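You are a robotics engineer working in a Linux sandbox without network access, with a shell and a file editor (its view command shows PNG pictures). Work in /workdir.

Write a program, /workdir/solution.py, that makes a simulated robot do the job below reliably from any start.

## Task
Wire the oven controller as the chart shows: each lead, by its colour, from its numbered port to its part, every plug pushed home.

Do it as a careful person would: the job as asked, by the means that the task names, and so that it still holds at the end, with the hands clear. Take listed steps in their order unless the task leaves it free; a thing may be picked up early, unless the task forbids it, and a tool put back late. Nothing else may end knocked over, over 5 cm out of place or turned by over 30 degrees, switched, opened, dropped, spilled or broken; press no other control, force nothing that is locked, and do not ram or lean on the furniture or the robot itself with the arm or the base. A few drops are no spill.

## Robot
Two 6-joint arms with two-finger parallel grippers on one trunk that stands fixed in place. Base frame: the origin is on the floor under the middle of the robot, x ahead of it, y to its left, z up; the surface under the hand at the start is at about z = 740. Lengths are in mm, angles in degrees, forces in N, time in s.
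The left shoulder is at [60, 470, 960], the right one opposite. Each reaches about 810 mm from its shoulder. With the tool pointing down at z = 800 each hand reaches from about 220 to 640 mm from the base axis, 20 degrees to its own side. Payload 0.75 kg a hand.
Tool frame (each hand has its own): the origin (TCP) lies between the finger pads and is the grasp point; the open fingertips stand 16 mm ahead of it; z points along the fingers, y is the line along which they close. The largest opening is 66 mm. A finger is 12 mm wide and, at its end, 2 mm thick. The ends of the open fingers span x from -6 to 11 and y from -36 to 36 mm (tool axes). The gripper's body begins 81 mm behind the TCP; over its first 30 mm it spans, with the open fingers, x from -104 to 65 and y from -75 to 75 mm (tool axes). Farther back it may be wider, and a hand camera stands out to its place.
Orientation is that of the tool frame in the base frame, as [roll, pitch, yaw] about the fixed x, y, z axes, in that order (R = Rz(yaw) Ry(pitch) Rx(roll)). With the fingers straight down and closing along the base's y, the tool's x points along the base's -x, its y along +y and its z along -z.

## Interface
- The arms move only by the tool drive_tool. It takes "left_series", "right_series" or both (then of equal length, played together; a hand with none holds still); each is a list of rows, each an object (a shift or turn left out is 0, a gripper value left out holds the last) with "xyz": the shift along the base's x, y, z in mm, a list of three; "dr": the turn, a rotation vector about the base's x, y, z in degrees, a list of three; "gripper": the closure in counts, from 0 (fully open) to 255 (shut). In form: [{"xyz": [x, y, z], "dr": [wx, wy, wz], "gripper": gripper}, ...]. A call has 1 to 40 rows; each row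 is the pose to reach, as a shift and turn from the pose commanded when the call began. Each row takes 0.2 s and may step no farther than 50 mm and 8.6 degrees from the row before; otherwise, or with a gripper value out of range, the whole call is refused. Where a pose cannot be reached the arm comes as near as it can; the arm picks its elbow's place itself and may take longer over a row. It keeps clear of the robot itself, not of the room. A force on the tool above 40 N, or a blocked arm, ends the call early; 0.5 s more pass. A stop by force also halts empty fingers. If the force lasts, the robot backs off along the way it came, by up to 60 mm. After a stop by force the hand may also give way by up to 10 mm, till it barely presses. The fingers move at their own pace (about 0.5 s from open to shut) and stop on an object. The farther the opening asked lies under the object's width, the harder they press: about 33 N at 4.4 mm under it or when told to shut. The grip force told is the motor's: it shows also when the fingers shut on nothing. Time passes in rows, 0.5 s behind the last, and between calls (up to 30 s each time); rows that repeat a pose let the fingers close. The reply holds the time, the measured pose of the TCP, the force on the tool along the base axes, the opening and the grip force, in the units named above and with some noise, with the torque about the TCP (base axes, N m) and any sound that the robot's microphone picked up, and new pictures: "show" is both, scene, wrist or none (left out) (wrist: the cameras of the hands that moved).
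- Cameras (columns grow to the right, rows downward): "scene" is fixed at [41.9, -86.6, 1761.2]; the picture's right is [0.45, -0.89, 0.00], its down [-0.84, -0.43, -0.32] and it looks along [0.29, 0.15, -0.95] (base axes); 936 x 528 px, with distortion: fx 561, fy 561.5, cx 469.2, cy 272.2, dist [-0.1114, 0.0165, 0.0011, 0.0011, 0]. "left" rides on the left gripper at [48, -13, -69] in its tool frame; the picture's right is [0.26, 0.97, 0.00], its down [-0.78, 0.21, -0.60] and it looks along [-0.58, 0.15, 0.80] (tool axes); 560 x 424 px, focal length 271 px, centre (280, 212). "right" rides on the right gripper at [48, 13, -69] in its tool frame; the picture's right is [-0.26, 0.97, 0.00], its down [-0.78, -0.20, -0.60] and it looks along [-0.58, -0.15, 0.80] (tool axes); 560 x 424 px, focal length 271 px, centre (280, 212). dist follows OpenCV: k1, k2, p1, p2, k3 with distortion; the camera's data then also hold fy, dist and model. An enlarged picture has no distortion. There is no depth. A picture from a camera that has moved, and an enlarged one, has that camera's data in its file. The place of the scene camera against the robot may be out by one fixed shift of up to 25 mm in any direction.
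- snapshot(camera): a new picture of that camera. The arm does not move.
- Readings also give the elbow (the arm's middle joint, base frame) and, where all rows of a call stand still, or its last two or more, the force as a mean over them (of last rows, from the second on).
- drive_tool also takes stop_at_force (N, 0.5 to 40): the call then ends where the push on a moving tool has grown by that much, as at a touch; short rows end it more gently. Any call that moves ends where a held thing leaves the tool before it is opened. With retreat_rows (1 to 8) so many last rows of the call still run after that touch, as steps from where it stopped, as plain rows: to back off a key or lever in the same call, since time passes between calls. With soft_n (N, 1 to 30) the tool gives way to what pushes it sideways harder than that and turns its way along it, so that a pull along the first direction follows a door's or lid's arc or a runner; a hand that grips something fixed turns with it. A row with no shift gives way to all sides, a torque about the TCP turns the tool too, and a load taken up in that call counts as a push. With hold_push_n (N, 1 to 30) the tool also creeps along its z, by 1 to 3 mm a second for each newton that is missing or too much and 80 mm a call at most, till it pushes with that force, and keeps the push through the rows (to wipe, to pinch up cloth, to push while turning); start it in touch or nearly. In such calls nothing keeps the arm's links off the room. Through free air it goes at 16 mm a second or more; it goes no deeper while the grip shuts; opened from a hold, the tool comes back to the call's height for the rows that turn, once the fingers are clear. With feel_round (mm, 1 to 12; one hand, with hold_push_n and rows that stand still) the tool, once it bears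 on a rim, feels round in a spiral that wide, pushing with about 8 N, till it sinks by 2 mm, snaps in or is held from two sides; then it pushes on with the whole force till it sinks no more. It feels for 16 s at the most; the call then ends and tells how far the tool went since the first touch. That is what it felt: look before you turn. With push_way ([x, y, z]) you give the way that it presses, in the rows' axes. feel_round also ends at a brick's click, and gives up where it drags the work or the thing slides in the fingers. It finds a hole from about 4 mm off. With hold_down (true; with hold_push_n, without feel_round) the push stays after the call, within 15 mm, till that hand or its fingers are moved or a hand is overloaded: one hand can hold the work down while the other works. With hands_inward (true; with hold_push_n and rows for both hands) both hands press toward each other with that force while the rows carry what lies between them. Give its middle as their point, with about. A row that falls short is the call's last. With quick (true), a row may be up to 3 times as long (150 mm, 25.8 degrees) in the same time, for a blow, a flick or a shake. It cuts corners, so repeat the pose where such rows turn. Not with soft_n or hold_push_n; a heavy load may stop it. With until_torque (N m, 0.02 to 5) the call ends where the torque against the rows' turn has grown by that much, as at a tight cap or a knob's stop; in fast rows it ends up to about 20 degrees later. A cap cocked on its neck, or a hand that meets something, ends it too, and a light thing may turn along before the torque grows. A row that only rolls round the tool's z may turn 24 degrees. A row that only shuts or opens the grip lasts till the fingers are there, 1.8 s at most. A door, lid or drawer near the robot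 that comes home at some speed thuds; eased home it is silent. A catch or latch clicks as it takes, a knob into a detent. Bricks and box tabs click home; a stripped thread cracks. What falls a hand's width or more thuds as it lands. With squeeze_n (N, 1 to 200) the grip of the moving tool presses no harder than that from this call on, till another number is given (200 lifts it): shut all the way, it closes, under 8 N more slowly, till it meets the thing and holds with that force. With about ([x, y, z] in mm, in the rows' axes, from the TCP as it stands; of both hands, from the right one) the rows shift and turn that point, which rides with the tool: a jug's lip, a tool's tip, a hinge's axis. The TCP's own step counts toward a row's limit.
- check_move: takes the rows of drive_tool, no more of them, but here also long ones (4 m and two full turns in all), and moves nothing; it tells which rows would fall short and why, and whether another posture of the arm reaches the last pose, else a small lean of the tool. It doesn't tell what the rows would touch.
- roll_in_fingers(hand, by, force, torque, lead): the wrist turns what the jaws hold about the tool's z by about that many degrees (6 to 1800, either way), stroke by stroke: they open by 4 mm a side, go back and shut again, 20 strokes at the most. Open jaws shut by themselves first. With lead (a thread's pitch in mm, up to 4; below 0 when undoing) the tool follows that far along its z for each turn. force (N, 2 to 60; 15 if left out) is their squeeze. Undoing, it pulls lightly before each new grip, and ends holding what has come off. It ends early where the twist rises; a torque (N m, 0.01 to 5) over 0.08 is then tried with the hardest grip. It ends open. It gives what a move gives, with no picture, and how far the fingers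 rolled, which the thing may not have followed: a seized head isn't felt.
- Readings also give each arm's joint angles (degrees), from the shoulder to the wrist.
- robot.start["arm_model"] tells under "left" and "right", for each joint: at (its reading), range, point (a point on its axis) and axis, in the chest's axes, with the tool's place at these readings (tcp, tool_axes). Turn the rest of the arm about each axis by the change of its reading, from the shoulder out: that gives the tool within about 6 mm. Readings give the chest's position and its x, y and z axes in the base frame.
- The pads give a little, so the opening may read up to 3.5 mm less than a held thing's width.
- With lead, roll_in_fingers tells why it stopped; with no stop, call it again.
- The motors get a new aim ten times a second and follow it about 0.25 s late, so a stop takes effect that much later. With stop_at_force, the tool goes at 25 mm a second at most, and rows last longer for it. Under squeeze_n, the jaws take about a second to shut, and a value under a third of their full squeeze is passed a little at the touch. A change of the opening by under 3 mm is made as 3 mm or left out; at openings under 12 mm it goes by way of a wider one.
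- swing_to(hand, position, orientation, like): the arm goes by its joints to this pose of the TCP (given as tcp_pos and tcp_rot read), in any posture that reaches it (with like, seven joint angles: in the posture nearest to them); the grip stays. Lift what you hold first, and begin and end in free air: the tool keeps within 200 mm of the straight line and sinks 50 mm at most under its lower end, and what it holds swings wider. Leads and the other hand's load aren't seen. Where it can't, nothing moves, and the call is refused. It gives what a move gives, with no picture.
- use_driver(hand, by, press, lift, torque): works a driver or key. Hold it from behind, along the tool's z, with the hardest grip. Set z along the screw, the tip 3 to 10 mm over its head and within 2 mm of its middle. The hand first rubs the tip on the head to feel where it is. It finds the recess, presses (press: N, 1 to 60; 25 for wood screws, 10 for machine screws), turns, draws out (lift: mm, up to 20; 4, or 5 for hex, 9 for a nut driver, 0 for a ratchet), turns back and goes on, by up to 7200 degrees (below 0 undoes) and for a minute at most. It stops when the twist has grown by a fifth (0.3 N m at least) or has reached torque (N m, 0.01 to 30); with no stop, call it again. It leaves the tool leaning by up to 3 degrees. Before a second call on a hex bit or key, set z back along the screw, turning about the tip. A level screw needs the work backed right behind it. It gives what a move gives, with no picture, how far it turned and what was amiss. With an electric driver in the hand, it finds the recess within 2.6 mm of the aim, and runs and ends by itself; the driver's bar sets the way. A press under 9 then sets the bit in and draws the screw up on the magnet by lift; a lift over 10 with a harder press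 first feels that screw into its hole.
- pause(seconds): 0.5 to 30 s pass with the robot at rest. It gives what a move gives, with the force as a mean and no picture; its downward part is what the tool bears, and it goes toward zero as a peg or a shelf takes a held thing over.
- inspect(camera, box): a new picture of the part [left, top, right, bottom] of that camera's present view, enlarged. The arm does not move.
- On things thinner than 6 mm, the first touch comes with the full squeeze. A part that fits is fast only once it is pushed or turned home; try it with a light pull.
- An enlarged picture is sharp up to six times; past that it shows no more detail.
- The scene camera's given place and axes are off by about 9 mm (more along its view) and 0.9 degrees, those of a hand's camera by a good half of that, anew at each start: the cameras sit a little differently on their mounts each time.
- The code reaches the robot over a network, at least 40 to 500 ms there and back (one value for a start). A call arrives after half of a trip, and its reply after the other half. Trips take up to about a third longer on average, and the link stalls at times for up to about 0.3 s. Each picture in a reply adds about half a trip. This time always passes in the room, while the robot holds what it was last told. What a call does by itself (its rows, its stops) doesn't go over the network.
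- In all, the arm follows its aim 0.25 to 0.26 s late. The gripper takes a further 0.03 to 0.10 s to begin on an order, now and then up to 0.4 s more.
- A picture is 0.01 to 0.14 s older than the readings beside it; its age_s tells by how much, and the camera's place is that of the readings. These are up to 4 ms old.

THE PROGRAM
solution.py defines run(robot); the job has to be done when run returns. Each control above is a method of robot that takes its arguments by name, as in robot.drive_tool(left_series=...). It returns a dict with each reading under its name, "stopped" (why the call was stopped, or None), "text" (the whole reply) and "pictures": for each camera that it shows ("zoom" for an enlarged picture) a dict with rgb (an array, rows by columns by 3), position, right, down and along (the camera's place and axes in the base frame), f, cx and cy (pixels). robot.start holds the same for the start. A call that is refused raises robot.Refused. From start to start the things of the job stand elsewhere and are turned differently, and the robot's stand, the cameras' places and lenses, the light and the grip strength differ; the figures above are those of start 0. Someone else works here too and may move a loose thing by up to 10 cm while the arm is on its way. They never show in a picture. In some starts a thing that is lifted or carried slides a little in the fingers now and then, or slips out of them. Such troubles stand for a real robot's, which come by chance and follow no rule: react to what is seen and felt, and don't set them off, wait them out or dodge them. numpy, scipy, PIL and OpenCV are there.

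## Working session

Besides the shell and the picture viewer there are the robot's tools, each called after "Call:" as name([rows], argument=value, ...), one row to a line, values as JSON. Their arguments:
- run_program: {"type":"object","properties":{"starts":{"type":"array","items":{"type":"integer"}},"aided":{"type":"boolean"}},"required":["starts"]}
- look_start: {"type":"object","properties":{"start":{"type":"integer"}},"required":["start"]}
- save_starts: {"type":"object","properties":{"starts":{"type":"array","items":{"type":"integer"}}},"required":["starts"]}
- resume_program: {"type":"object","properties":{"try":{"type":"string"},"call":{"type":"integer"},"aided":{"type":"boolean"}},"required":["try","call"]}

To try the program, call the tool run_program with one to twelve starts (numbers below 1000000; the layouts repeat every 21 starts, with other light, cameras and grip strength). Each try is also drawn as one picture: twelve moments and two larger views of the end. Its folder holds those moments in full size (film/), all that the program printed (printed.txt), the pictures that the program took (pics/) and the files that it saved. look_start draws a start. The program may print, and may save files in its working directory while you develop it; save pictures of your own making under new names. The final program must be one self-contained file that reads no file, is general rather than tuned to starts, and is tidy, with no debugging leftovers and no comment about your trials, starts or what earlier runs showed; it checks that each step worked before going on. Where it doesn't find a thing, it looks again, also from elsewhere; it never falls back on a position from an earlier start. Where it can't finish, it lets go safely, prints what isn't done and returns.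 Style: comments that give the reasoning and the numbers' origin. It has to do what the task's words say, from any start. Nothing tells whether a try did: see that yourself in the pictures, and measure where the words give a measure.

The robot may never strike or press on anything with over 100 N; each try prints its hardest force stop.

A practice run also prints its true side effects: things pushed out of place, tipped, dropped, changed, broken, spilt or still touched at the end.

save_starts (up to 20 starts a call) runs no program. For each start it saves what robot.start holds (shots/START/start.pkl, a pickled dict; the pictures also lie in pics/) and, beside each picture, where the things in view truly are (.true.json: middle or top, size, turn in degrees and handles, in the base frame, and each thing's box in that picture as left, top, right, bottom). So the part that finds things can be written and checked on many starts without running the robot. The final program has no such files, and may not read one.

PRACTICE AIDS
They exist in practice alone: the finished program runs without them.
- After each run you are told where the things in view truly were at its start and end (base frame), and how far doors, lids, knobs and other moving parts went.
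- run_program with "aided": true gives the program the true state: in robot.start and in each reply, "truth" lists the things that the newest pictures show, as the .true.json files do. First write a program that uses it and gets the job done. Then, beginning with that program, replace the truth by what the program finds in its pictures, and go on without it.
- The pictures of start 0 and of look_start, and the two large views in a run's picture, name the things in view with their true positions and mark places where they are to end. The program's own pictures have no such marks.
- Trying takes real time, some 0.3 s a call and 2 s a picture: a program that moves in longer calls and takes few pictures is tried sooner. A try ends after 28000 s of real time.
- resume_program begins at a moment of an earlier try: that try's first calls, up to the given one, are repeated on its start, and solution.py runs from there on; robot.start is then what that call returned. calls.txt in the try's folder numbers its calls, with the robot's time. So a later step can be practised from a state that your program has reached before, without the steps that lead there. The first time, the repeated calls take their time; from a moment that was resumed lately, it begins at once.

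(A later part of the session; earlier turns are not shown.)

```bash
cd /workdir; cat src/f_hand.py src/debug.py dev/tail.py dev/ed.py
```

```text
class Trouble(Exception):
    """A step has not worked out; the plan is made anew from what is then seen."""


class HeldBack(Trouble):
    """A hand has not got where it was sent: something is in its way, or a cord is caught."""


class Arm:
    """One arm with its hand and camera. Poses are in the board's frame and true,
    that is, with the calibration's offsets taken in."""

    STIFFNESS = np.array([2.7, 4.0, 6.0, 1.1, 1.8, 1.3])  # N m a degree: the readings' torque over the joints' lag
    TRAVEL_Z = 120.0  # here the rail and the housing pass over the tallest knob

    def __init__(self, robot, side):
        self.robot, self.side, self.calibration = robot, side, None
        chest = frame(np.transpose(robot.start["chest axes"]), robot.start["chest position"])
        self.kinematics = Kinematics(robot.start["arm_model"][side], chest)
        self.play = Play()
        self.read(robot.start)
        self.aim = self.resting_aim()  # the pose last commanded, from which the rows count
        self.first_view = View(robot.start["pictures"][side])
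        self.nominal = self.mount = inv(self.told) @ self.first_view.told

    def read(self, reply):
        axes = Rotation.from_euler("xyz", reply[self.side + "_tcp_rot"], degrees=True).as_matrix()
        self.told = frame(axes, reply[self.side + "_tcp_pos"])
        self.joints = self.kinematics.inverse(self.told, np.array(reply[self.side + "_joint angles"])[TURNING])
        self.opening = reply[self.side + "_opening"]
        self.force = np.array(reply[self.side + "_contact_force"])

    def resting_aim(self):
        """The command that holds a hand at rest here, with each joint in the middle of its play."""
        slopes = self.kinematics.forward(self.joints)[1]
        return self.kinematics.forward(self.joints + self.play.lead(0, slopes))[0]

    def board(self):
        return self.calibration.board(self.side)

    def tool(self):
        true = self.joints + self.calibration.offsets(self.side, self.joints)
        return inv(self.board()) @ self.kinematics.forward(true)[0]

    def camera(self):
        return self.tool() @ self.mount

    def joints_for(self, goal, near):
        true = self.kinematics.inverse(self.board() @ goal, near)
        return true - self.calibration.offsets(self.side, near)

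    def strain(self, goal):
        return self.kinematics.strain(self.board() @ goal)

    def ways(self, start, end):
        """The way each joint turns from one pose to the other."""
        joints = self.joints_for(start, self.joints)
        return Play.ways(self.joints_for(end, joints) - joints)

    def reading(self, start, end, push):
        """The force that the motors will tell on this way: the push and their own friction."""
        slopes = self.kinematics.forward(self.joints_for(start, self.joints))[1]
        levers = np.vstack([slopes[:3], np.degrees(slopes[3:]) / 1000])
        friction = np.linalg.solve(levers.T, self.ways(start, end) * Play.HALF * self.STIFFNESS)
        return np.linalg.norm(friction[3:] + push * X)

    def holds(self):
        """The pads give, so a barrel of 14 mm reads as about 12.5."""
        return 10.5 < self.opening < 14

    def picture(self):
        picture = self.robot.snapshot(camera=self.side)["pictures"][self.side]
        view = View(picture)
        mask_fingers(view, self.mount, self.opening)
        record(self, view, picture)
        return view

    def enlarged(self, camera, point, half):
        """A picture of what lies within half (pixels across and down) of point; camera is in the same frame."""
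        middle = np.clip(self.first_view.pixels(camera, point), half, self.first_view.size - half)
        box = [int(side) for side in np.r_[middle - half, middle + half]]
        picture = self.robot.inspect(camera=self.side, box=box)["pictures"]["zoom"]
        record(self, View(picture), picture)
        return View(picture)

    def wake(self, attempt):
        """Finds the fingers and the board in a first picture; tells whether it could.
        Against a dark background the fingers show only in part, so a better view is tried first."""
        view = View(self.robot.snapshot(camera=self.side)["pictures"][self.side])
        mount, share = find_mount(view, self.nominal, self.opening, attempt)
        if share < 0.88 - 0.05 * attempt:
            return False
        self.mount = mount
        mask_fingers(view, mount, self.opening)
        return self.locate(view, ())

    def find_held(self, colour, expected):
        """The held plug's pose in the tool's frame, from an enlarged picture of the fingertips."""
        view = self.enlarged(self.mount, expected[:3, 3], (106, 80))
        held = find_barrel(view, self.mount, colour, expected, (4, 2.5, 8),
                           lambda points: clear_of_fingers(points, self.mount[:3, 3], self.opening), 0.42)
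        if held is None:
            raise Trouble(f"the {colour} plug does not sit well in the fingers")
        return held

    def locate(self, view, wired):
        """Improves the calibration with what the picture shows of the board. Tells whether it could."""
        camera, slopes, prior = self.calibration.predict(self)
        empty = [name for name in SOCKETS if name not in wired]
        start, least = np.zeros(6), 20
        if np.sqrt(np.trace(prior[:3, :3])) > 1.0:  # degrees; too vague to go for the nearest edges
            root, score = np.linalg.cholesky(prior), board_score(view, camera)
            best, _ = search(lambda z: score(z @ root.T) - 0.5 * (z ** 2).sum(1), np.ones(6),
                             [(1, 2000), (0.4, 800), (0.2, 400), (0.1, 300), (0.05, 300)])
            start, least = root @ best, 100
        # A true match finds 85 % of the outline or more. One that has locked
        # on to neighbouring edges finds less, and is then tried from other starts.
        fits = []
        for scatter in np.random.default_rng(0).normal(size=(8, 6)) * [0.2, 0.2, 0.2, 4, 3, 3]:
            fits.append(Fit([view], lambda eye: board_outline(eye, empty), lambda x: nudge(camera, x), prior,
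                            (12, 8, 5, 3, 2, 2) if fits else (7, 5, 3, 2, 2), start + scatter * bool(fits)))
            if fits[-1].share > 0.85:
                break
        fit = max(fits, key=lambda fit: fit.found)
        good = fit.found >= least and fit.share > 0.7
        log('locate', self.side, fit.x, fit.found, fit.share, good, len(fits))
        if good:
            self.calibration.update(slopes, prior, fit)
        return good

    def send(self, aims, opening=None):
        """Drives through commanded poses. Gives the reply; its "stopped" tells of an early end."""
        steps = []
        for before, aim in zip([self.aim] + aims, aims):
            change = gap(aim, before)
            count = int(max(np.linalg.norm(change[3:]) / 48, np.linalg.norm(change[:3]) / 8.3)) + 1
            steps += [nudge(before, change * k / count) for k in range(1, count + 1)]
        grip = {} if opening is None else {"gripper": int(round(255 * (1 - opening / WIDEST)))}
        for first in range(0, len(steps), 40):
            changes = [gap(step, self.aim) for step in steps[first:first + 40]]
            rows = [{"xyz": change[3:].tolist(), "dr": change[:3].tolist(), **grip} for change in changes]
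            try:
                reply = self.robot.drive_tool(**{self.side + "_series": rows})
            except self.robot.Refused as refusal:
                raise Trouble(f"a move was refused: {refusal}") from refusal
            self.read(reply)
            self.aim = nudge(self.aim, changes[-1])
            log('send', self.side, len(rows), self.tool()[:3, 3], 'q', self.joints.round(), 'lag', self.kinematics.inverse(self.aim, self.joints) - self.joints, 'F', self.force, self.opening, reply['stopped'] or '', *[l for l in reply['text'].split('\n') if 'heard' in l])
            if reply["stopped"] or "out of reach" in reply["text"] or apart(self.aim, self.told) > 70:
                self.aim = self.resting_aim()  # the robot has given up the pose that was asked
                self.play.doubt()
                break
        return reply

    def go(self, *goals, pace=35.0, ways=None, push=None, opening=None, within=25.0):
        """Straight lines through the goals, pace mm a row, each joint commanded
        ahead by its play in the way it turns (or in the given ways). With push, a
        force along x in N, the hand is in touch with something: each joint then also gets
        the command that its share of that load bends out of it, so the hand stays in line."""
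        here, joints, aims = self.tool(), self.joints, []
        first = joints
        for goal in goals:
            change = gap(goal, here)
            count = int(max(np.linalg.norm(change[3:]) / pace, np.linalg.norm(change[:3]) / 6)) + 1
            for k in range(1, count + 1):
                before, joints = joints, self.joints_for(nudge(here, change * k / count), joints)
                turning = Play.ways((joints - before) * count) if ways is None else ways
                slopes = self.kinematics.forward(joints)[1]
                lead = self.play.lead(turning, slopes)
                if push is not None:
                    lead += np.degrees(slopes[3:].T) / 1000 @ self.board()[:3, 0] * push / self.STIFFNESS
                aims.append(self.kinematics.forward(joints + lead)[0])
            here = goal
        reply = self.send(aims + aims[-1:], opening)
        log('   miss', gap(self.tool(), here))
        if push is None:
            held_back = apart(here, self.tool()) > within
            if apart(self.aim, aims[-1]) < 0.01 and not (held_back and self.holds()):  # a cord's pull is not to be learnt
                if held_back:
                    self.play.doubt()  # it may be the play that is wrong, and not the hand that is caught
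                moved = (self.joints - first) * turning > 0.03
                lags = self.kinematics.inverse(self.aim, self.joints) - self.joints
                self.play.learn(turning if ways is None else turning * moved, slopes, lags, np.linalg.norm(joints - first))
            if held_back or reply["stopped"]:
                raise HeldBack(f"the {self.side} hand was held back")
        return reply

    def creep(self, *goals):
        """A call for each 20 mm, so that a cord drawing taut is felt before
        it is tugged. The hand then goes back the way it came."""
        trail = [self.tool()]
        try:
            for goal in goals:
                start, change = trail[-1], gap(goal, trail[-1])
                count = int(np.linalg.norm(change[3:]) / 20) + 1
                for k in range(1, count + 1):
                    trail.append(nudge(start, change * k / count))
                    self.go(trail[-1], within=10)
        except HeldBack:
            self.go(*trail[-2::-1])
            raise

    def facing(self, place):
        """The level way from the shoulder to place, and its heading."""
        way = unit((place - carry(inv(self.board()), self.kinematics.shoulder)) * [1, 1, 0])
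        return way, np.degrees(np.arctan2(way[..., 1], way[..., 0]))

    def travel(self, goal, opening=None, wary=False):
        """Up, across and down to goal. A long turn goes by way of facing outward,
        as the other way round would wind the wrist up."""
        start, end = (shifted(T, max(self.TRAVEL_Z - T[2, 3], 0) * Z) for T in (self.tool(), goal))
        first, last = (wrapped(heading_of(T @ FINGERS_DOWN) - self.facing(T[:3, 3])[1]) for T in (start, end))
        between = spaced([*start[:3, 3], first], [*end[:3, 3], last], int(abs(last - first) / 100))
        way = [start, *(hand_pose(place, self.facing(place)[1] + turned) for *place, turned in between), end]
        way = [T for T in way if min(np.abs(gap(T, other)).max() for other in (self.tool(), goal)) > 10]
        if wary:
            self.creep(*way, goal)
        else:
            self.go(*way, goal, pace=45, opening=opening)

    def outlook(self, place, height):
        """A pose from which place shows in the half of the picture that the fingers
        leave free: between straight under the camera and 35 degrees ahead."""
        way, heading = self.facing(place)
        poses = []
        for back, lean in ((0.2, 0), (0.4, 0), (0.6, 8), (0.8, 15), (1.1, 25)):
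            x, y, _ = place - back * height * way
            poses.append(hand_pose((min(x, -45), y, height), heading, lean))
        return poses[np.argmin(self.strain(np.array(poses)) + 0.3 * np.arange(len(poses)))]

    def open_to(self, opening):
        self.send([self.aim], opening)
import pickle, time, os
np.set_printoptions(suppress=True, precision=2, linewidth=250)
LOGFILE = ['log.txt']
NOW = dict(call=0, t=0.0, truth=None)
def log(*a):
    a = [round(float(x), 2) if isinstance(x, (float, np.floating)) else x for x in a]
    if LOGFILE[0]:
        with open(LOGFILE[0], 'a') as f: print(f"[{NOW['call']} {NOW['t']:.0f}s]", *a, file=f)
    else: print(*a)
def dump(name, thing):
    if LOGFILE[0] == 'log.txt':
        with open(name, 'ab') as f: pickle.dump(thing, f)
def record(arm, view, picture):
    view.number = NOW['call']
    dump('views.pkl', dict(n=view.number, side=arm.side, mount=arm.mount, opening=arm.opening, tool=arm.tool(), board=arm.board(), joints=arm.joints))
    log('picture', arm.side, round(view.f))
def packed(reply, fn):
    out = dict(reply)
    out['pictures'] = {k: dict(p, rgb=fn(p['rgb'])) for k, p in (reply.get('pictures') or {}).items()}
    return out
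def read_tape(name):
    import glob
    out = []
    for part in sorted(glob.glob(name.replace('tape.pkl', 'tape*.pkl'))):
        with open(part, 'rb') as f:
            while True:
                try: out.append(pickle.load(f))
                except EOFError: break
    return out
class TapeEnd(BaseException): pass
class Tape:
    """Records the robot's replies; with a tape, plays its first calls back before going live."""
    def __init__(self, robot, tape=None, upto=None):
        self.robot, self.played = robot, read_tape(tape)[:None if upto is None else upto + 1] if tape else []
        self.Refused = robot.Refused if robot else RuntimeError
        NOW['call'] = -1
        self.start = self.call('start', {})
    def call(self, name, kw):
        NOW['call'] += 1
        if NOW['call'] < len(self.played):
            was, _, reply = self.played[NOW['call']]
            if was != name: raise TapeEnd(f'call {NOW["call"]}: {name} but tape has {was}')
            reply = packed(reply, lambda b: cv2.imdecode(b, 1))
        elif self.robot is None: raise TapeEnd('end')
        else: reply = self.robot.start if name == 'start' else getattr(self.robot, name)(**kw)
        dump(f"tape{NOW['call'] // 200:02d}.pkl", (name, kw, packed(reply, lambda a: cv2.imencode('.png', a)[1])))
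        NOW['t'] = reply.get('time_s', NOW['t']); NOW['truth'] = reply.get('truth') or NOW['truth']
        return reply
    def __getattr__(self, name):
        return lambda **kw: self.call(name, kw)


plain_run = run
def run(robot):
    plain_run(Tape(robot))
def sub(fn, old, new):
    fn='/workdir/src/'+fn+'.py'
    s=open(fn).read()
    assert s.count(old)==1, (fn, old, s.count(old))
    open(fn,'w').write(s.replace(old,new))
def between(fn, start, end, new):
    fn='/workdir/src/'+fn+'.py'
    s=open(fn).read()
    assert s.count(start)==1, (fn, start, s.count(start))
    a=s.index(start); b=s.index(end,a+1) if end else len(s)
    open(fn,'w').write(s[:a]+new+s[b:])
```

```bash
cd /workdir; cat src/a_geometry.py src/d_arms.py; cat dev/t20.py; cat tmp/touch2.py
```

```text
from collections import Counter, namedtuple
from contextlib import suppress
from itertools import permutations, product

import cv2
import numpy as np
from scipy.spatial.transform import Rotation

# ---------------------------------------------------------------- poses
# A pose is a 4 x 4 matrix. A small change of pose is six numbers: a rotation
# vector in degrees and a shift in mm.


def unit(v):
    v = np.asarray(v, float)
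    return v / (np.linalg.norm(v, axis=-1, keepdims=True) + 1e-12)


def turn(rotvec):
    return Rotation.from_rotvec(np.array(rotvec, float), degrees=True).as_matrix()


def pose(position=(0, 0, 0), heading=0.0, pitch=0.0, roll=0.0):
    """Pose whose x axis has this heading and points up by pitch."""
    T = np.eye(4)
    T[:3, :3] = Rotation.from_euler("xyz", [roll, -pitch, heading], degrees=True).as_matrix()
    T[:3, 3] = position
    return T


def frame(axes, position):
    """Pose from axes (columns) that may be a little out of square."""
    u, _, vt = np.linalg.svd(np.array(axes, float))
    T = pose(position)
    T[:3, :3] = u @ vt
    return T


def inv(T):
    return np.linalg.inv(T)


def carry(T, points):
    return np.asarray(points, float) @ T[:3, :3].T + T[:3, 3]


def nudge(T, change):
    """T turned about its own origin and shifted, in its parent's axes."""
    moved = T.copy()
    moved[:3, :3] = turn(change[:3]) @ T[:3, :3]
    moved[:3, 3] += change[3:]
    return moved


def shifted(T, shift):
    return pose(shift) @ T


def gap(goal, T):
    """The change that nudges T onto goal."""
    rotvec = Rotation.from_matrix(goal[:3, :3] @ T[:3, :3].T).as_rotvec(degrees=True)
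    return np.r_[rotvec, goal[:3, 3] - T[:3, 3]]


def apart(A, B):
    return np.linalg.norm(A[:3, 3] - B[:3, 3])


def heading_of(T):
    return np.degrees(np.arctan2(T[..., 1, 0], T[..., 0, 0]))


def flat(T):
    """x, y and heading, for one pose or many."""
    return np.stack([T[..., 0, 3], T[..., 1, 3], heading_of(T)], -1)


def pitch_of(T):
    return np.degrees(np.arcsin(np.clip(T[2, 0], -1, 1)))


def wrapped(angle):
    return (angle + 180) % 360 - 180


def spaced(a, b, count):
    """Points evenly spread between a and b, without the ends."""
    return np.linspace(np.array(a, float), np.array(b, float), count + 2)[1:-1]


# ---------------------------------------------------------------- the arms

TURNING = [0, 1, 3, 4, 5, 6]  # the third of the seven joint readings is fixed


class Kinematics:
    """The arm as robot.start describes it, in the base frame."""

    def __init__(self, model, chest):
        self.rest = np.array(model["at"])[TURNING]
        self.points = carry(chest, model["point"])[TURNING]
        self.axes = unit(np.array(model["axis"])[TURNING]) @ chest[:3, :3].T
        self.tool = chest @ frame(np.transpose(model["tool_axes"]), model["tcp"])
        self.shoulder = self.points[1]
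        chain = [self.shoulder, self.points[2], self.points[4], self.tool[:3, 3]]
        self.upper, self.fore, self.hand = np.linalg.norm(np.diff(chain, axis=0), axis=1)

    def forward(self, joints):
        """The tool's pose, and its change for a degree of each joint."""
        T, axes, points = np.eye(4), [], []
        for axis, point, R in zip(self.axes, self.points, turn(self.axes * (joints - self.rest)[:, None])):
            axes.append(T[:3, :3] @ axis)
            points.append(carry(T, point))
            link = pose(point - R @ point)
            link[:3, :3] = R
            T = T @ link
        T = T @ self.tool
        return T, np.vstack([np.transpose(axes), np.radians(np.cross(axes, T[:3, 3] - points)).T])

    def inverse(self, goal, joints):
        """The joint angles for goal, in the posture of the given ones."""
        for _ in range(40):
            T, slopes = self.forward(joints)
            step = np.linalg.solve(slopes.T @ slopes + 1e-3 * np.eye(6), slopes.T @ gap(goal, T))
            joints = joints + step / max(1, np.abs(step).max() / 15)
            if np.abs(step).max() < 1e-3:
                break
        return joints

    def strain(self, T):
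        """For one pose or many: 0 where it is easy, about 1 near the limits,
        infinite past them. A stretched arm reads much friction as force, and a
        straight wrist has to spin for every small move."""
        closing, fingers = T[..., :3, 1], T[..., :3, 2]
        wrist = T[..., :3, 3] - self.hand * fingers - self.shoulder
        reach = np.linalg.norm(wrist, axis=-1)
        slack, out = self.upper + self.fore - reach, unit(wrist * [1, 1, 0])
        cosine = (reach ** 2 + self.fore ** 2 - self.upper ** 2) / (2 * reach * self.fore)
        rise = (np.arcsin(wrist[..., 2] / reach) - np.arccos(np.clip(cosine, -1, 1)))[..., None]
        forearm, under = np.cos(rise) * out + np.sin(rise) * Z, np.sin(rise) * out - np.cos(rise) * Z
        bend = np.degrees(np.arccos(np.clip((forearm * fingers).sum(-1), -1, 1)))
        # The hand must not lean past the forearm, nor roll by over 162 of its 175 degrees.
        roll = (unit(np.cross(forearm, fingers)) * closing).sum(-1)
        wound = ((under * fingers).sum(-1) < -0.03) | (roll < np.cos(np.radians(162)))
        # Low down, the robot keeps the hand's body off its own stand (limits from check_move).
        stand = np.where(T[..., 2, 3] < 850, T[..., 0, 3] - 245 - 85 * fingers[..., 0] - 90 * fingers[..., 1] ** 2, np.inf)
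        strain = sum((np.maximum(0, easy - margin) / scale) ** 2
                     for margin, easy, scale in ((slack, 110, 75), (bend, 24, 12), (stand, 18, 14)))
        return np.where((slack < 22) | (reach < 170) | (bend < 14) | (stand < 3) | wound, np.inf, strain)


class Calibration:
    """A Kalman filter for where the board stands and what the readings are off by.
    For each arm it holds six steady offsets of the joints, six small ones that hold only
    near the posture of the last picture (sag and play), and a small error of the arm's seat."""

    STEADY = np.array([1.5, 1.5, 1.5, 3.0, 3.0, 3.0])  # degrees; the hand is off by 2 to 6
    LOCAL = np.array([0.05, 0.07, 0.1, 0.1, 0.1, 0.1])  # this and the next are fitted to some 400 pictures
    SEAT = np.array([0.25, 0.25, 0.25, 3.0, 3.0, 3.0])

    def __init__(self, place, heading):
        self.state = np.r_[heading, place, np.zeros(36)]
        # The scene camera places the board to about 25 mm; the table's height is given.
        spread = np.r_[2.0, 25, 25, 3, np.tile(np.r_[self.STEADY, self.LOCAL, self.SEAT], 2)]
        self.covariance = np.diag(spread ** 2)
        self.posture = {}

    @staticmethod
    def slots(side):
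        first = 4 if side == "left" else 22
        return [slice(start, start + 6) for start in range(first, first + 18, 6)]

    def board(self, side):
        """The board's pose in the base frame, as this arm has it."""
        return nudge(pose(self.state[1:4], self.state[0]), self.state[self.slots(side)[2]])

    def memory(self, side, joints):
        return np.exp(-np.linalg.norm(joints - self.posture.get(side, joints)) / 50)

    def offsets(self, side, joints):
        steady, local, _ = self.slots(side)
        return self.state[steady] + self.memory(side, joints) * self.state[local]

    def predict(self, arm):
        """The camera's pose on the board, its slopes to the state, and its covariance."""
        steady, local, seat = self.slots(arm.side)
        kept = max(self.memory(arm.side, arm.joints) - 0.01, 0)
        self.posture[arm.side] = arm.joints
        self.state[local] *= kept
        self.covariance[local] *= kept
        self.covariance[:, local] *= kept
        self.covariance[local, local] += np.diag((1 - kept ** 2) * self.LOCAL ** 2)
        camera = arm.camera()
        slopes = np.zeros((6, len(self.state)))
        for k in np.r_[:4, steady, seat]:
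            self.state[k] += 0.01
            slopes[:, k] = gap(arm.camera(), camera) / 0.01
            self.state[k] -= 0.01
        slopes[:, local] = slopes[:, steady]
        return camera, slopes, slopes @ self.covariance @ slopes.T + np.diag(np.repeat([0.03, 0.2], 3) ** 2)

    def update(self, slopes, prior, fit):
        gain = self.covariance @ slopes.T @ np.linalg.inv(prior)
        self.state += gain @ fit.x
        self.covariance -= gain @ (prior - fit.covariance) @ gain.T


class Play:
    """How far each joint trails its command. Friction holds a joint until the command
    is half a band ahead of the band's middle, which gravity shifts. And rows count from a command
    that the robot does not tell, at the start or after a stop. A Kalman filter learns the six
    middles, the six half bands and the error of that command from every free move."""

    HALF = np.array([0.17, 1.2, 0.45, 0.17, 0.19, 0.2])  # degrees, from moves to and fro
    SAG = np.array([0, 0.31, 0, 0, 0, 0])  # the shoulder's, in degrees for each mm that a degree lifts the elbow
    SCATTER = np.array([0.10, 0.13, 0.15, 0.3, 0.2, 0.35])  # what this model leaves unexplained
    MIDDLE, MEMORY = 0.3, 80.0  # degrees: how far a middle wanders, and over how long a move

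    def __init__(self):
        self.state = np.r_[np.zeros(6), self.HALF, np.zeros(6)]
        self.covariance = np.diag(np.r_[np.full(6, self.MIDDLE), 0.2 * self.HALF, np.zeros(6)] ** 2)
        self.doubt()

    @staticmethod
    def ways(step):
        """Each joint's direction; one that is as good as there rests inside its band."""
        return np.clip(step / 0.06, -1, 1)

    @staticmethod
    def shares(ways, slopes):
        """What each part of the state adds to each joint's lag."""
        return np.hstack([np.eye(6), np.eye(6) * ways, np.linalg.inv(slopes)])

    def lead(self, ways, slopes):
        return self.SAG * (slopes[5, 1] - slopes[5, 2]) + self.shares(ways, slopes) @ self.state

    def doubt(self):
        """The command may be off by about a degree and 8 mm."""
        self.covariance[12:, 12:] += np.diag(np.repeat([1.0, 8.0], 3) ** 2)

    def learn(self, ways, slopes, lags, travel):
        kept = np.r_[np.full(6, np.exp(-(travel + 1) / self.MEMORY)), np.ones(12)]
        self.state *= kept
        self.covariance = self.covariance * np.outer(kept, kept) + np.diag((1 - kept ** 2) * self.MIDDLE ** 2)
        for j in np.flatnonzero(np.abs(ways) > 0.5):
            shares = self.shares(ways, slopes)[j]
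            spread = self.covariance @ shares
            variance = shares @ spread + self.SCATTER[j] ** 2
            bound = 3 * np.sqrt(variance)  # more is a tug, not friction
            self.state += spread / variance * np.clip((lags - self.lead(ways, slopes))[j], -bound, bound)
            self.covariance -= np.outer(spread, spread) / variance


# offline planner check on the truth of the saved starts
import pickle,time,sys
exec(open('solution.py').read()); LOGFILE[0]=None
L=[]; log=lambda *a:L.append(a)
class R:
    def __init__(s,n): s.start=pickle.load(open(f'shots/{n}/start.pkl','rb'))
    def snapshot(s,camera): return s.start
D=pickle.load(open('tmp/startviews.pkl','rb'))
rng=np.random.default_rng(1)
for n in map(int,sys.argv[1:]):
    job=Job(R(n))
    try: cal=pickle.load(open(f'tmp/cal{n}.pkl','rb')); c=Calibration((0,0,0),0); c.state=cal
    except Exception: job.find_bearings(); c=job.arms[0].calibration; pickle.dump(c.state,open(f'tmp/cal{n}.pkl','wb'))
    for a in job.arms: a.calibration=c
    t=time.time()
    job.table.plugs=[Plug(c,P) for c,P in [d for d in D if d['n']==n][0]['plugs']]
    chart = {"blue": ("port 1", "GAS"), "green": ("port 2", "FONTE"), "red": ("port 3", "FAISCA"), "yellow": ("port 4", "SONDA"), "white": ("port 5", "ALARME")}
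    pl=Planner(job.arms,job.table,chart,job.wired)
    if len(job.table.plugs)<10: continue
    print(n,'board',c.state[1:3].round(),end=': ')
    last=None
    for k in range(45):
        op=[c for c in chart if pl.free_sockets(c)]
        if not op: break
        col,bay=pl.next_lead(op)
        if col!=last: print('|',end=' ')
        last=col
        try: m=pl.next_move(col,bay)
        except Trouble as e: print(e); break
        print(f"{'*' if bay else ''}{m.plug.colour[0]}{m.plug.pose[1,3]:.0f}{m.arm.side[0].upper()}{m.grip[0]}{'r' if m.grip[1] else ''}>"+(m.socket.replace('port ','') if m.socket else '(%.0f,%.0f,%.0f)'%tuple(flat(m.spot))),end=' ')
        job.table.forget(m.plug); other=pl.loose(col)
        if m.socket: job.wired[m.socket]=m.plug.colour; here=in_line(m.socket)
        else:
            py=other[0].pose[1,3] if other else [SOCKETS[s] for s in chart[col] if s in job.wired][0]
            here=m.spot@pose(heading=np.sign(m.spot[1,3]-py)*rng.uniform(5,55)*min(1,abs(m.spot[1,3]-py)/200)); pl.used.append((col,m.spot))
            job.table.plugs.insert(0,Plug(m.plug.colour,here))
        for o in other:
            d=apart(o.pose,here)
            if d>400: o.pose[:2,3]+=(here-o.pose)[:2,3]*(d-400)/d; print('drag%.0f'%(d-400),end=' ')
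    print(k,'moves',round(time.time()-t),'s')
import resource; print('rss MB',resource.getrusage(resource.RUSAGE_SELF).ru_maxrss/1024)
import sys,pickle,itertools
exec(open('solution.py').read()); LOGFILE[0]='/dev/null'
D=pickle.load(open('tmp/touch.pkl','rb'))
for name,(maps,plugs) in D.items():
    away=np.ones(TopView.SHAPE,bool)
    for c,P in plugs: away&=np.linalg.norm(TopView.GRID-carry(P,20*X),axis=2)>32
    m={c:np.uint8((v>150)&away) for c,v in maps.items()}
    r=[]
    for a,b in itertools.combinations(['red','white','blue','yellow','green'],2):
        k=np.ones((7,7),np.uint8)
        n=min((cv2.dilate(m[a],k)&m[b]).sum(),(cv2.dilate(m[b],k)&m[a]).sum())
        if n: r.append(f'{a[0]}{b[0]}{n}')
    print('L%d'%(int(name.split('start')[1])%21),len(plugs),*r,end=' | ')
```

```bash
cd /workdir; cat src/e_seeing.py; cat dev/summary.py dev/moves.sh
```

```text
# ---------------------------------------------------------------- finding things


def board_score(view, camera):
    """A score for many changes of the camera's pose: how well the board's colours then fit."""
    points, expected = board_patches(camera[:3, 3])
    tones = view.tones()

    def score(changes):
        uv = view.pixels_for(camera, changes, points)
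        return (view.shows(uv) * (likeness(sample(tones, uv), expected) - 0.4)).sum(1)
    return score


def find_board(view, seed):
    """The board's place and heading in the base frame, roughly, from the scene camera.
    The search spreads over what the arms can reach of a table at z = 740."""
    guess = pose((520, 0, 740))
    camera = inv(guess) @ view.told
    score = board_score(view, camera)

    def fitness(places):
        rotvec = np.outer(-places[:, 2], Z)
        eyes = np.einsum("nij,nj->ni", turn(rotvec), camera[:3, 3] - places * [1, 1, 0])
        return score(np.c_[rotvec, eyes - camera[:3, 3]]) - places[:, 2] ** 2

    best, _ = search(fitness, np.array([70, 130, 3.0]), [(1, 4000), (0.3, 1000), (0.1, 500), (0.03, 300)], seed)
    return guess[:3, 3] + best * [1, 1, 0], best[2]


def read_chart(view, camera):
    """{colour: (port, part)} from a picture of the chart, or None if it does not read clearly."""
    def pixels(places, points):
        cards = np.array([pose((170 + x, 20 + y, z), heading, -CARD_LEAN) for x, y, z, heading in places])
        return np.clip(view.pixels(camera, np.einsum("nij,pj->npi", cards[:, :3, :3], points) + cards[:, None, :3, 3]), -9, 9999)

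    # The weakest of red, green and blue tells any ink, yellow too, from paper.
    weakest = np.log(cv2.GaussianBlur(view.rgb, (0, 0), 1).min(2) + 12)
    ink = np.float32(np.clip(3 * (np.percentile(weakest, 95) - weakest) - 0.7, 0, 1))
    paper = np.vstack([on_card(range(-50, 121, 20), np.r_[ROW_Z - 20, 262]), on_card((-202, 202), range(70, 300, 20)),
                       on_card(range(-180, 181, 20), (297,))])
    inked = np.vstack([on_card(ICON_YS + FRAME_YS, np.r_[ROW_Z - 6, ROW_Z + 6]), on_card((DIGIT_Y,), ROW_Z)])

    def contrast(places):
        return sample(ink, pixels(places, inked)).mean(1) - sample(ink, pixels(places, paper)).mean(1)

    place, score = search(contrast, np.array([40, 70, 5, 9.0]), [(1, 10000), (0.3, 2000), (0.1, 1000), (0.03, 400)])

    def tone_at(ys, zs):
        uv = pixels([place], on_card(ys, zs))[0]
        return np.median(tone(sample(view.rgb, uv)[view.shows(uv)]), axis=0) if view.shows(uv).sum() >= 4 else np.zeros(3)

    # Against the paper, a frame is as dark as its box would be against grey 170.
    frames = {part: tone(BOXES[part][5]) - tone([170] * 3) for part in PARTS}
    hues, chart = {**HUES, "white": (0, 0)}, {}
    for row, z in enumerate(ROW_Z):
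        white = tone_at(range(-20, 81, 20), (z + 20,))
        lead, rim = (tone_at(ys, (z - 5, z, z + 5)) - white for ys in (ICON_YS, FRAME_YS))
        colour = min(hues, key=lambda name: np.linalg.norm(lead[1:] - hues[name]))
        chart[colour] = f"port {row + 1}", min(frames, key=lambda name: np.linalg.norm(rim - frames[name]))
        log('row', lead, rim, chart[colour], np.linalg.norm(lead[1:] - hues[colour]), np.linalg.norm(rim - frames[chart[colour][1]]))
    log('chart', place, score)
    every_socket_once = sorted(sum(chart.values(), ())) == sorted(SOCKETS)
    return chart if every_socket_once and score > 0.55 else None


def find_mount(view, nominal, opening, seed):
    """Where a hand camera really sits, from the fingers' edges, and the part of them that was found."""
    model = finger_outline(opening)
    brightness = np.log(view.rgb.mean(2) + 20)

    def contrast(changes):
        outside, inside = (sample(brightness, view.pixels_for(nominal, changes, points))
                           for points in (model[0] + model[2], model[0] - model[2]))
        return np.clip(outside - inside, -0.5, 0.5).sum(1)

    spread = np.repeat([0.4, 5.0], 3)  # a good half of the scene camera's error
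    rough, _ = search(contrast, spread * [1, 1, 1, 1.6, 1.6, 1.6], [(1, 15000), (0.4, 3000), (0.15, 1000)], seed)
    fit = Fit([view], lambda eye: model, lambda x: nudge(nominal, x), np.diag(spread ** 2), (5, 4, 3, 2, 2), rough)
    log('mount', fit.x, fit.found, fit.share)
    return nudge(nominal, fit.x), fit.share


def fit_plug(view, camera, colour, guess, spread, reaches):
    """A plug's pose near guess and its Fit. spread is for x, y, z, heading and pitch."""
    def place(x):
        return guess @ pose(x[:3], x[3], x[4])
    fit = Fit([view], lambda eye: plug_outline(eye, colour), lambda x: inv(place(x)) @ camera,
              np.diag(np.square(spread)), reaches)
    return place(fit.x), fit


def find_lying(view, camera, plug):
    """The pose of this plug on the table, from close by, or None. A clean match finds 80 % of
    its outline. One that cords prop up has been misplaced from afar, so other starts are tried."""
    fits = []
    for x, y, z, heading, pitch in np.random.default_rng(0).normal(size=(40, 5)) * [3, 3, 4, 6, 9]:
        start = plug.pose @ pose((x, y, abs(z)), heading, pitch) if fits else plug.pose
        fits.append(fit_plug(view, camera, plug.colour, start, (4, 4, 1.5, 5, 3), (10, 7, 5, 3, 2, 2)))
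        if fits[-1][1].share > 0.8:
            break
    place, fit = max(fits, key=lambda pair: pair[1].found)
    log('hover', np.r_[(inv(plug.pose) @ place)[:3, 3], wrapped(heading_of(place) - heading_of(plug.pose)), pitch_of(place)], fit.found, fit.share)
    return lying(place) if fit.found >= 35 and fit.share > 0.5 else None


def find_barrel(view, camera, colour, guess, spread, shows, least_share):
    """The pose of a plug that is held in line, by the pads or by a socket, or None.
    spread tells how far it may have slid, sunk and pitched from guess, shows(points)
    what is not hidden."""
    def outline(eye, plug):
        model = plug_outline(eye, colour)
        return model[:, shows(carry(plug, model[0]))]

    local, spread = inv(guess) @ camera, np.array(spread, float)
    points, _, outward, steps = outline(local[:3, 3], guess)
    if len(points) < 22:
        return None
    pixel = np.linalg.norm(local[:3, 3]) / view.f  # mm
    soft = cv2.GaussianBlur(view.rgb, (0, 0), max(0.22 / pixel, 0.6))

    def contrast(slips):
        rotvec = np.outer(slips[:, 2], Y)
        eyes = np.einsum("nij,nj->ni", turn(rotvec), local[:3, 3] - slips[:, [0, 0, 1]] * [1, 0, 1])
        changes = np.c_[rotvec, eyes - local[:3, 3]]
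        outside, inside = (sample(soft, view.pixels_for(local, changes, points + way * outward))
                           for way in (0.5, -0.5))
        rise = np.where(steps.any(1), ((outside - inside) * steps).sum(2), np.linalg.norm(outside - inside, axis=2))
        return np.tanh(rise / 20).sum(1) - 0.3 * ((slips / spread) ** 2).sum(1)

    def refined(x, z, pitch):
        rough = guess @ pose((x, 0, z), pitch=pitch)

        def place(x):
            return rough @ pose(x[:3], x[3], x[4])
        fit = Fit([view], lambda eye: outline(eye, rough), lambda x: inv(place(x)) @ camera,
                  np.diag(np.square([1.5, 0.5, spread[1] / 2, 0.8, spread[2] / 2])),
                  np.array([2.5, 1.5, 1, 0.8]) * max(view.f / 271, 2))
        log('barrel', colour, np.array([x, z, pitch]), fit.x, fit.found, fit.share)
        return place(fit.x), fit

    # White against the controller's face is faint enough to lead the search astray, so the guess competes with it.
    slip, _ = search(contrast, spread, [(1, 3000), (0.25, 800), (0.08, 400)])
    plug, fit = max(refined(*slip), refined(0, 0, 0), key=lambda pair: pair[1].found)
    return plug if fit.found >= 22 and fit.share > least_share else None


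Plug = namedtuple("Plug", "colour pose")


class TopView:
    """The table in front of the board as if seen from straight above, a pixel to
    the mm, at the height of a lying plug's axis. Rows run along x, columns along y."""

    CORNER, SHAPE = np.array([-330.0, -680.0]), (330, 1290)
    GRID = np.dstack([*(np.indices(SHAPE) + CORNER[:, None, None]), np.full(SHAPE, BARREL_RADIUS)])

    def __init__(self, view, camera, located=False):
        self.view, self.camera = view, camera
        self.located = located  # whether the board showed well enough to confirm the camera's pose
        uv = np.clip(view.pixels(camera, self.GRID), -9, 9999)
        sight = self.GRID - camera[:3, 3]
        # Beyond 1.6 mm a pixel, or seen flatter than 30 degrees, a barrel is too vague.
        self.seen = view.shows(uv) & (np.linalg.norm(sight, axis=2) < min(1.6 * view.f, 2 * camera[2, 3]))
        tones = sample(view.tones(), uv) * self.seen[..., None]
        filled = np.where(self.seen, tones[..., 0], np.median(tones[..., 0][self.seen]) if self.seen.any() else 0)
        surround = cv2.medianBlur(np.uint8(np.clip(filled * 80 + 160, 0, 255)), 61) / 80 - 2
        self.colours = {c: shares * self.seen for c, shares in colour_maps(tones, surround).items()}
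        self.dark = np.float32(np.clip(2.5 * (surround - filled) - 0.5, 0, 1))

    @classmethod
    def at(cls, image, places, points):
        """A map's values at points (x, y) of a thing, for each of its places (x, y, heading)."""
        points, places = np.asarray(points, float), np.atleast_2d(places)
        turned = np.exp(1j * np.radians(places[:, 2:])) * (points[:, 0] + 1j * points[:, 1])
        rows, columns = places[:, :1] + turned.real, places[:, 1:2] + turned.imag
        return sample(image, np.stack([columns - cls.CORNER[1], rows - cls.CORNER[0]], -1))

    def shows(self, plug):
        corners = [(x, y) for x in (SLEEVE_END, 22) for y in (-BARREL_RADIUS, BARREL_RADIUS)]
        return self.at(np.float32(self.seen), flat(plug), corners).min() > 0.5

    def covers(self, places, reach):
        """Which of these places on the table show with all that is within reach of them."""
        return self.at(np.float32(self.seen), places, [*product((-reach, 0, reach), repeat=2)]).min(1) > 0.5

    def behind(self, colour, points, plug):
        """How much of this colour, the plug's own barrel apart, shows in the line of
        sight through points at any height; NaN where unseen."""
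        eye = self.camera[:3, 3]
        landing = eye + (points - eye) * (eye[2] - BARREL_RADIUS) / (eye[2] - points[..., 2:])
        uv = np.clip(landing[..., 1::-1] - self.CORNER[::-1], -9, 9999)
        inside = ((uv > 0) & (uv < self.SHAPE[::-1])).all(-1) & (sample(np.float32(self.seen), uv) > 0.99)
        own = (colour == plug.colour) & (np.abs(carry(inv(plug.pose), landing)) < (21, 12, 9)).all(-1)
        return np.where(inside, sample(self.colours[colour], uv) * ~own, np.nan)

    def plug_score(self, colour, places):
        """Colour on the barrel, none beside it or on the pin, a dark sleeve, then the cord."""
        def mean(image, xs, ys):
            return self.at(image, places, [(x, y) for x in xs for y in ys]).mean(1)
        shares = self.colours[colour]
        return (mean(shares, (-11, -6, 0, 6, 11), (-4.5, 0, 4.5)) - mean(shares, (-10, 0, 10), (-11, 11))
                - 0.5 * mean(shares, (20, 24, 28), (-3, 3)) + 0.2 * mean(shares, (-29, -32), (-1, 1))
                + 0.5 * mean(self.dark * (1 - shares), (-22, -20, -18), (-1, 1)))

    def plugs(self):
        """The plugs that lie in view, the clearest first."""
        found = []
        for colour, shares in self.colours.items():
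            # A barrel fills a square of 9 mm, a cord of 4 mm does not.
            solid = np.uint8(cv2.blur(shares, (9, 9)) > 0.7)
            count, _, sizes, middles = cv2.connectedComponentsWithStats(solid)
            for k in sorted(range(1, count), key=lambda k: -sizes[k, cv2.CC_STAT_AREA])[:6]:
                start = np.r_[middles[k, ::-1] + self.CORNER, 0]
                best, score = search(lambda x: self.plug_score(colour, start + x), np.array([5, 5, 120.0]),
                                     [(1, 1500), (0.15, 300), (0.04, 150)])
                x, y, heading = start + best
                guess = pose((x, y, BARREL_RADIUS), heading)
                if score < 0.9 or not self.shows(guess) or any(apart(guess, other.pose) < 12 for _, other in found):
                    continue
                plug, fit = fit_plug(self.view, self.camera, colour, guess, (2, 2, 0.7, 6, 2), (4, 3, 2, 2))
                log('  blob', colour, np.array([x, y, wrapped(heading)]), score, fit.x, fit.found, fit.share)
                # What seems to lie partly inside the board is plugged in, or is a piece of the board.
                inside = carry(plug, [PIN_TIP * X, (SLEEVE_END - 15) * X])[:, 0].max() > 6
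                if fit.found >= 35 and fit.share > 0.5 and not inside:
                    found.append((score + fit.share, Plug(colour, lying(plug))))
        return [plug for _, plug in sorted(found, key=lambda pair: -pair[0])]


class Cords:
    """The cords round a lying plug. A cord is where every view shows its
    colour in the line of sight, which finds hanging ones as well as lying ones."""

    GRID = np.stack(np.meshgrid(np.arange(-24, 47, 2), np.arange(-20, 21, 2), np.arange(-4, 39, 3),
                                indexing="ij"), -1)

    def __init__(self, plug, tops):
        points = carry(plug.pose, self.GRID)
        agreed = [np.fmin.reduce([top.behind(colour, points, plug) for top in tops]) for colour in COLOURS]
        agreed = np.nan_to_num(agreed)
        filled = agreed.max(0)
        self.x, self.y = self.GRID[..., 0, 0], self.GRID[..., 0, 1]
        self.any_height = filled.max(2)
        self.low = (filled * (self.GRID[..., 2] < 11)).max(2)  # on the table or on the barrel
        self.foreign = np.delete(agreed, COLOURS.index(plug.colour), 0).max((0, 3))

    def near(self):
        """Whether the fingers or the pin could catch another lead's cord, or the pin its own."""
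        catching = np.where(self.x > 24, self.any_height, self.foreign)
        return (catching[(np.abs(self.y) <= 14) & (self.x > -14)] > 0.5).sum() >= 4

    def way_in(self, random):
        """Where along the barrel, and how far aside, the shut fingertips come down
        clear of cords. A little behind the middle leaves room to slide under the push."""
        def cost(along, aside):
            lengthwise = np.exp(-((self.x - along) / 8) ** 4)
            tips, swept = lengthwise * np.exp(-((self.y - aside) / 5) ** 2), lengthwise * (np.abs(self.y) < 15)
            return (np.average(self.any_height, weights=tips) + 2 * np.average(self.low, weights=swept)
                    + ((along + 2) / 30) ** 2 + (aside / 40) ** 2 + 0.01 * random.random())
        return min(((along, aside) for along in range(-8, 5, 2) for aside in range(-8, 9, 2)), key=lambda at: cost(*at))
# per run: moves, troubles, leads that moved without being handled
import re,sys,glob,numpy as np
rows=[]
for d in sorted(sum((glob.glob(f'runs/{p}_*') for p in sys.argv[1:]),[]),key=lambda d:(int(d.split('start')[1])%21,d)):
    n=int(d.split('start')[1]); known={}; moves=0; tr=0; ev=[]; handled=set(); mv=None; since=[]
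    for l in open(d+'/log.txt'):
        if 'MOVE' in l: mv=l.split()[3][0]
        if 'TROUBLE' in l: tr+=1
        if 'at grasp' in l: moves+=1; known.pop(mv,None); since.append(mv)
        if '] plugs' in l:
            P={}
            for c,v in re.findall(r'([a-z])\[([^\]]*)\]',l.split('] plugs')[1]): P.setdefault(c,[]).append(np.array(v.split(),float)[:2])
            for c,ps in P.items():
                if c==mv: continue
                if c in known and max(min(np.linalg.norm(p-q) for q in known[c]) for p in ps)>90 and len(known[c])>=2: ev.append(f'{c}@{moves}')
                if len(ps)==2: known[c]=ps
    ok='home' in open(d+'/printed.txt').read().split('\n')[-2] and 'All' in open(d+'/printed.txt').read()
    print(f'L{n%21:<2} {d[5:]:14} {"ok  " if ok else "FAIL"} moves {moves} troubles {tr}',' '.join(dict.fromkeys(ev)))
#!/bin/bash
grep -E "MOVE|TROUBLE|at grasp|cords" /workdir/runs/$1/log.txt | sed -E 's/  +/ /g; s/\[ /[/g' | awk '/MOVE/{m=$0; next} /cords/{c=$4; next} /at grasp/{print m, "| near",c, "open",$NF; next} {print}' | cut -c1-140
```

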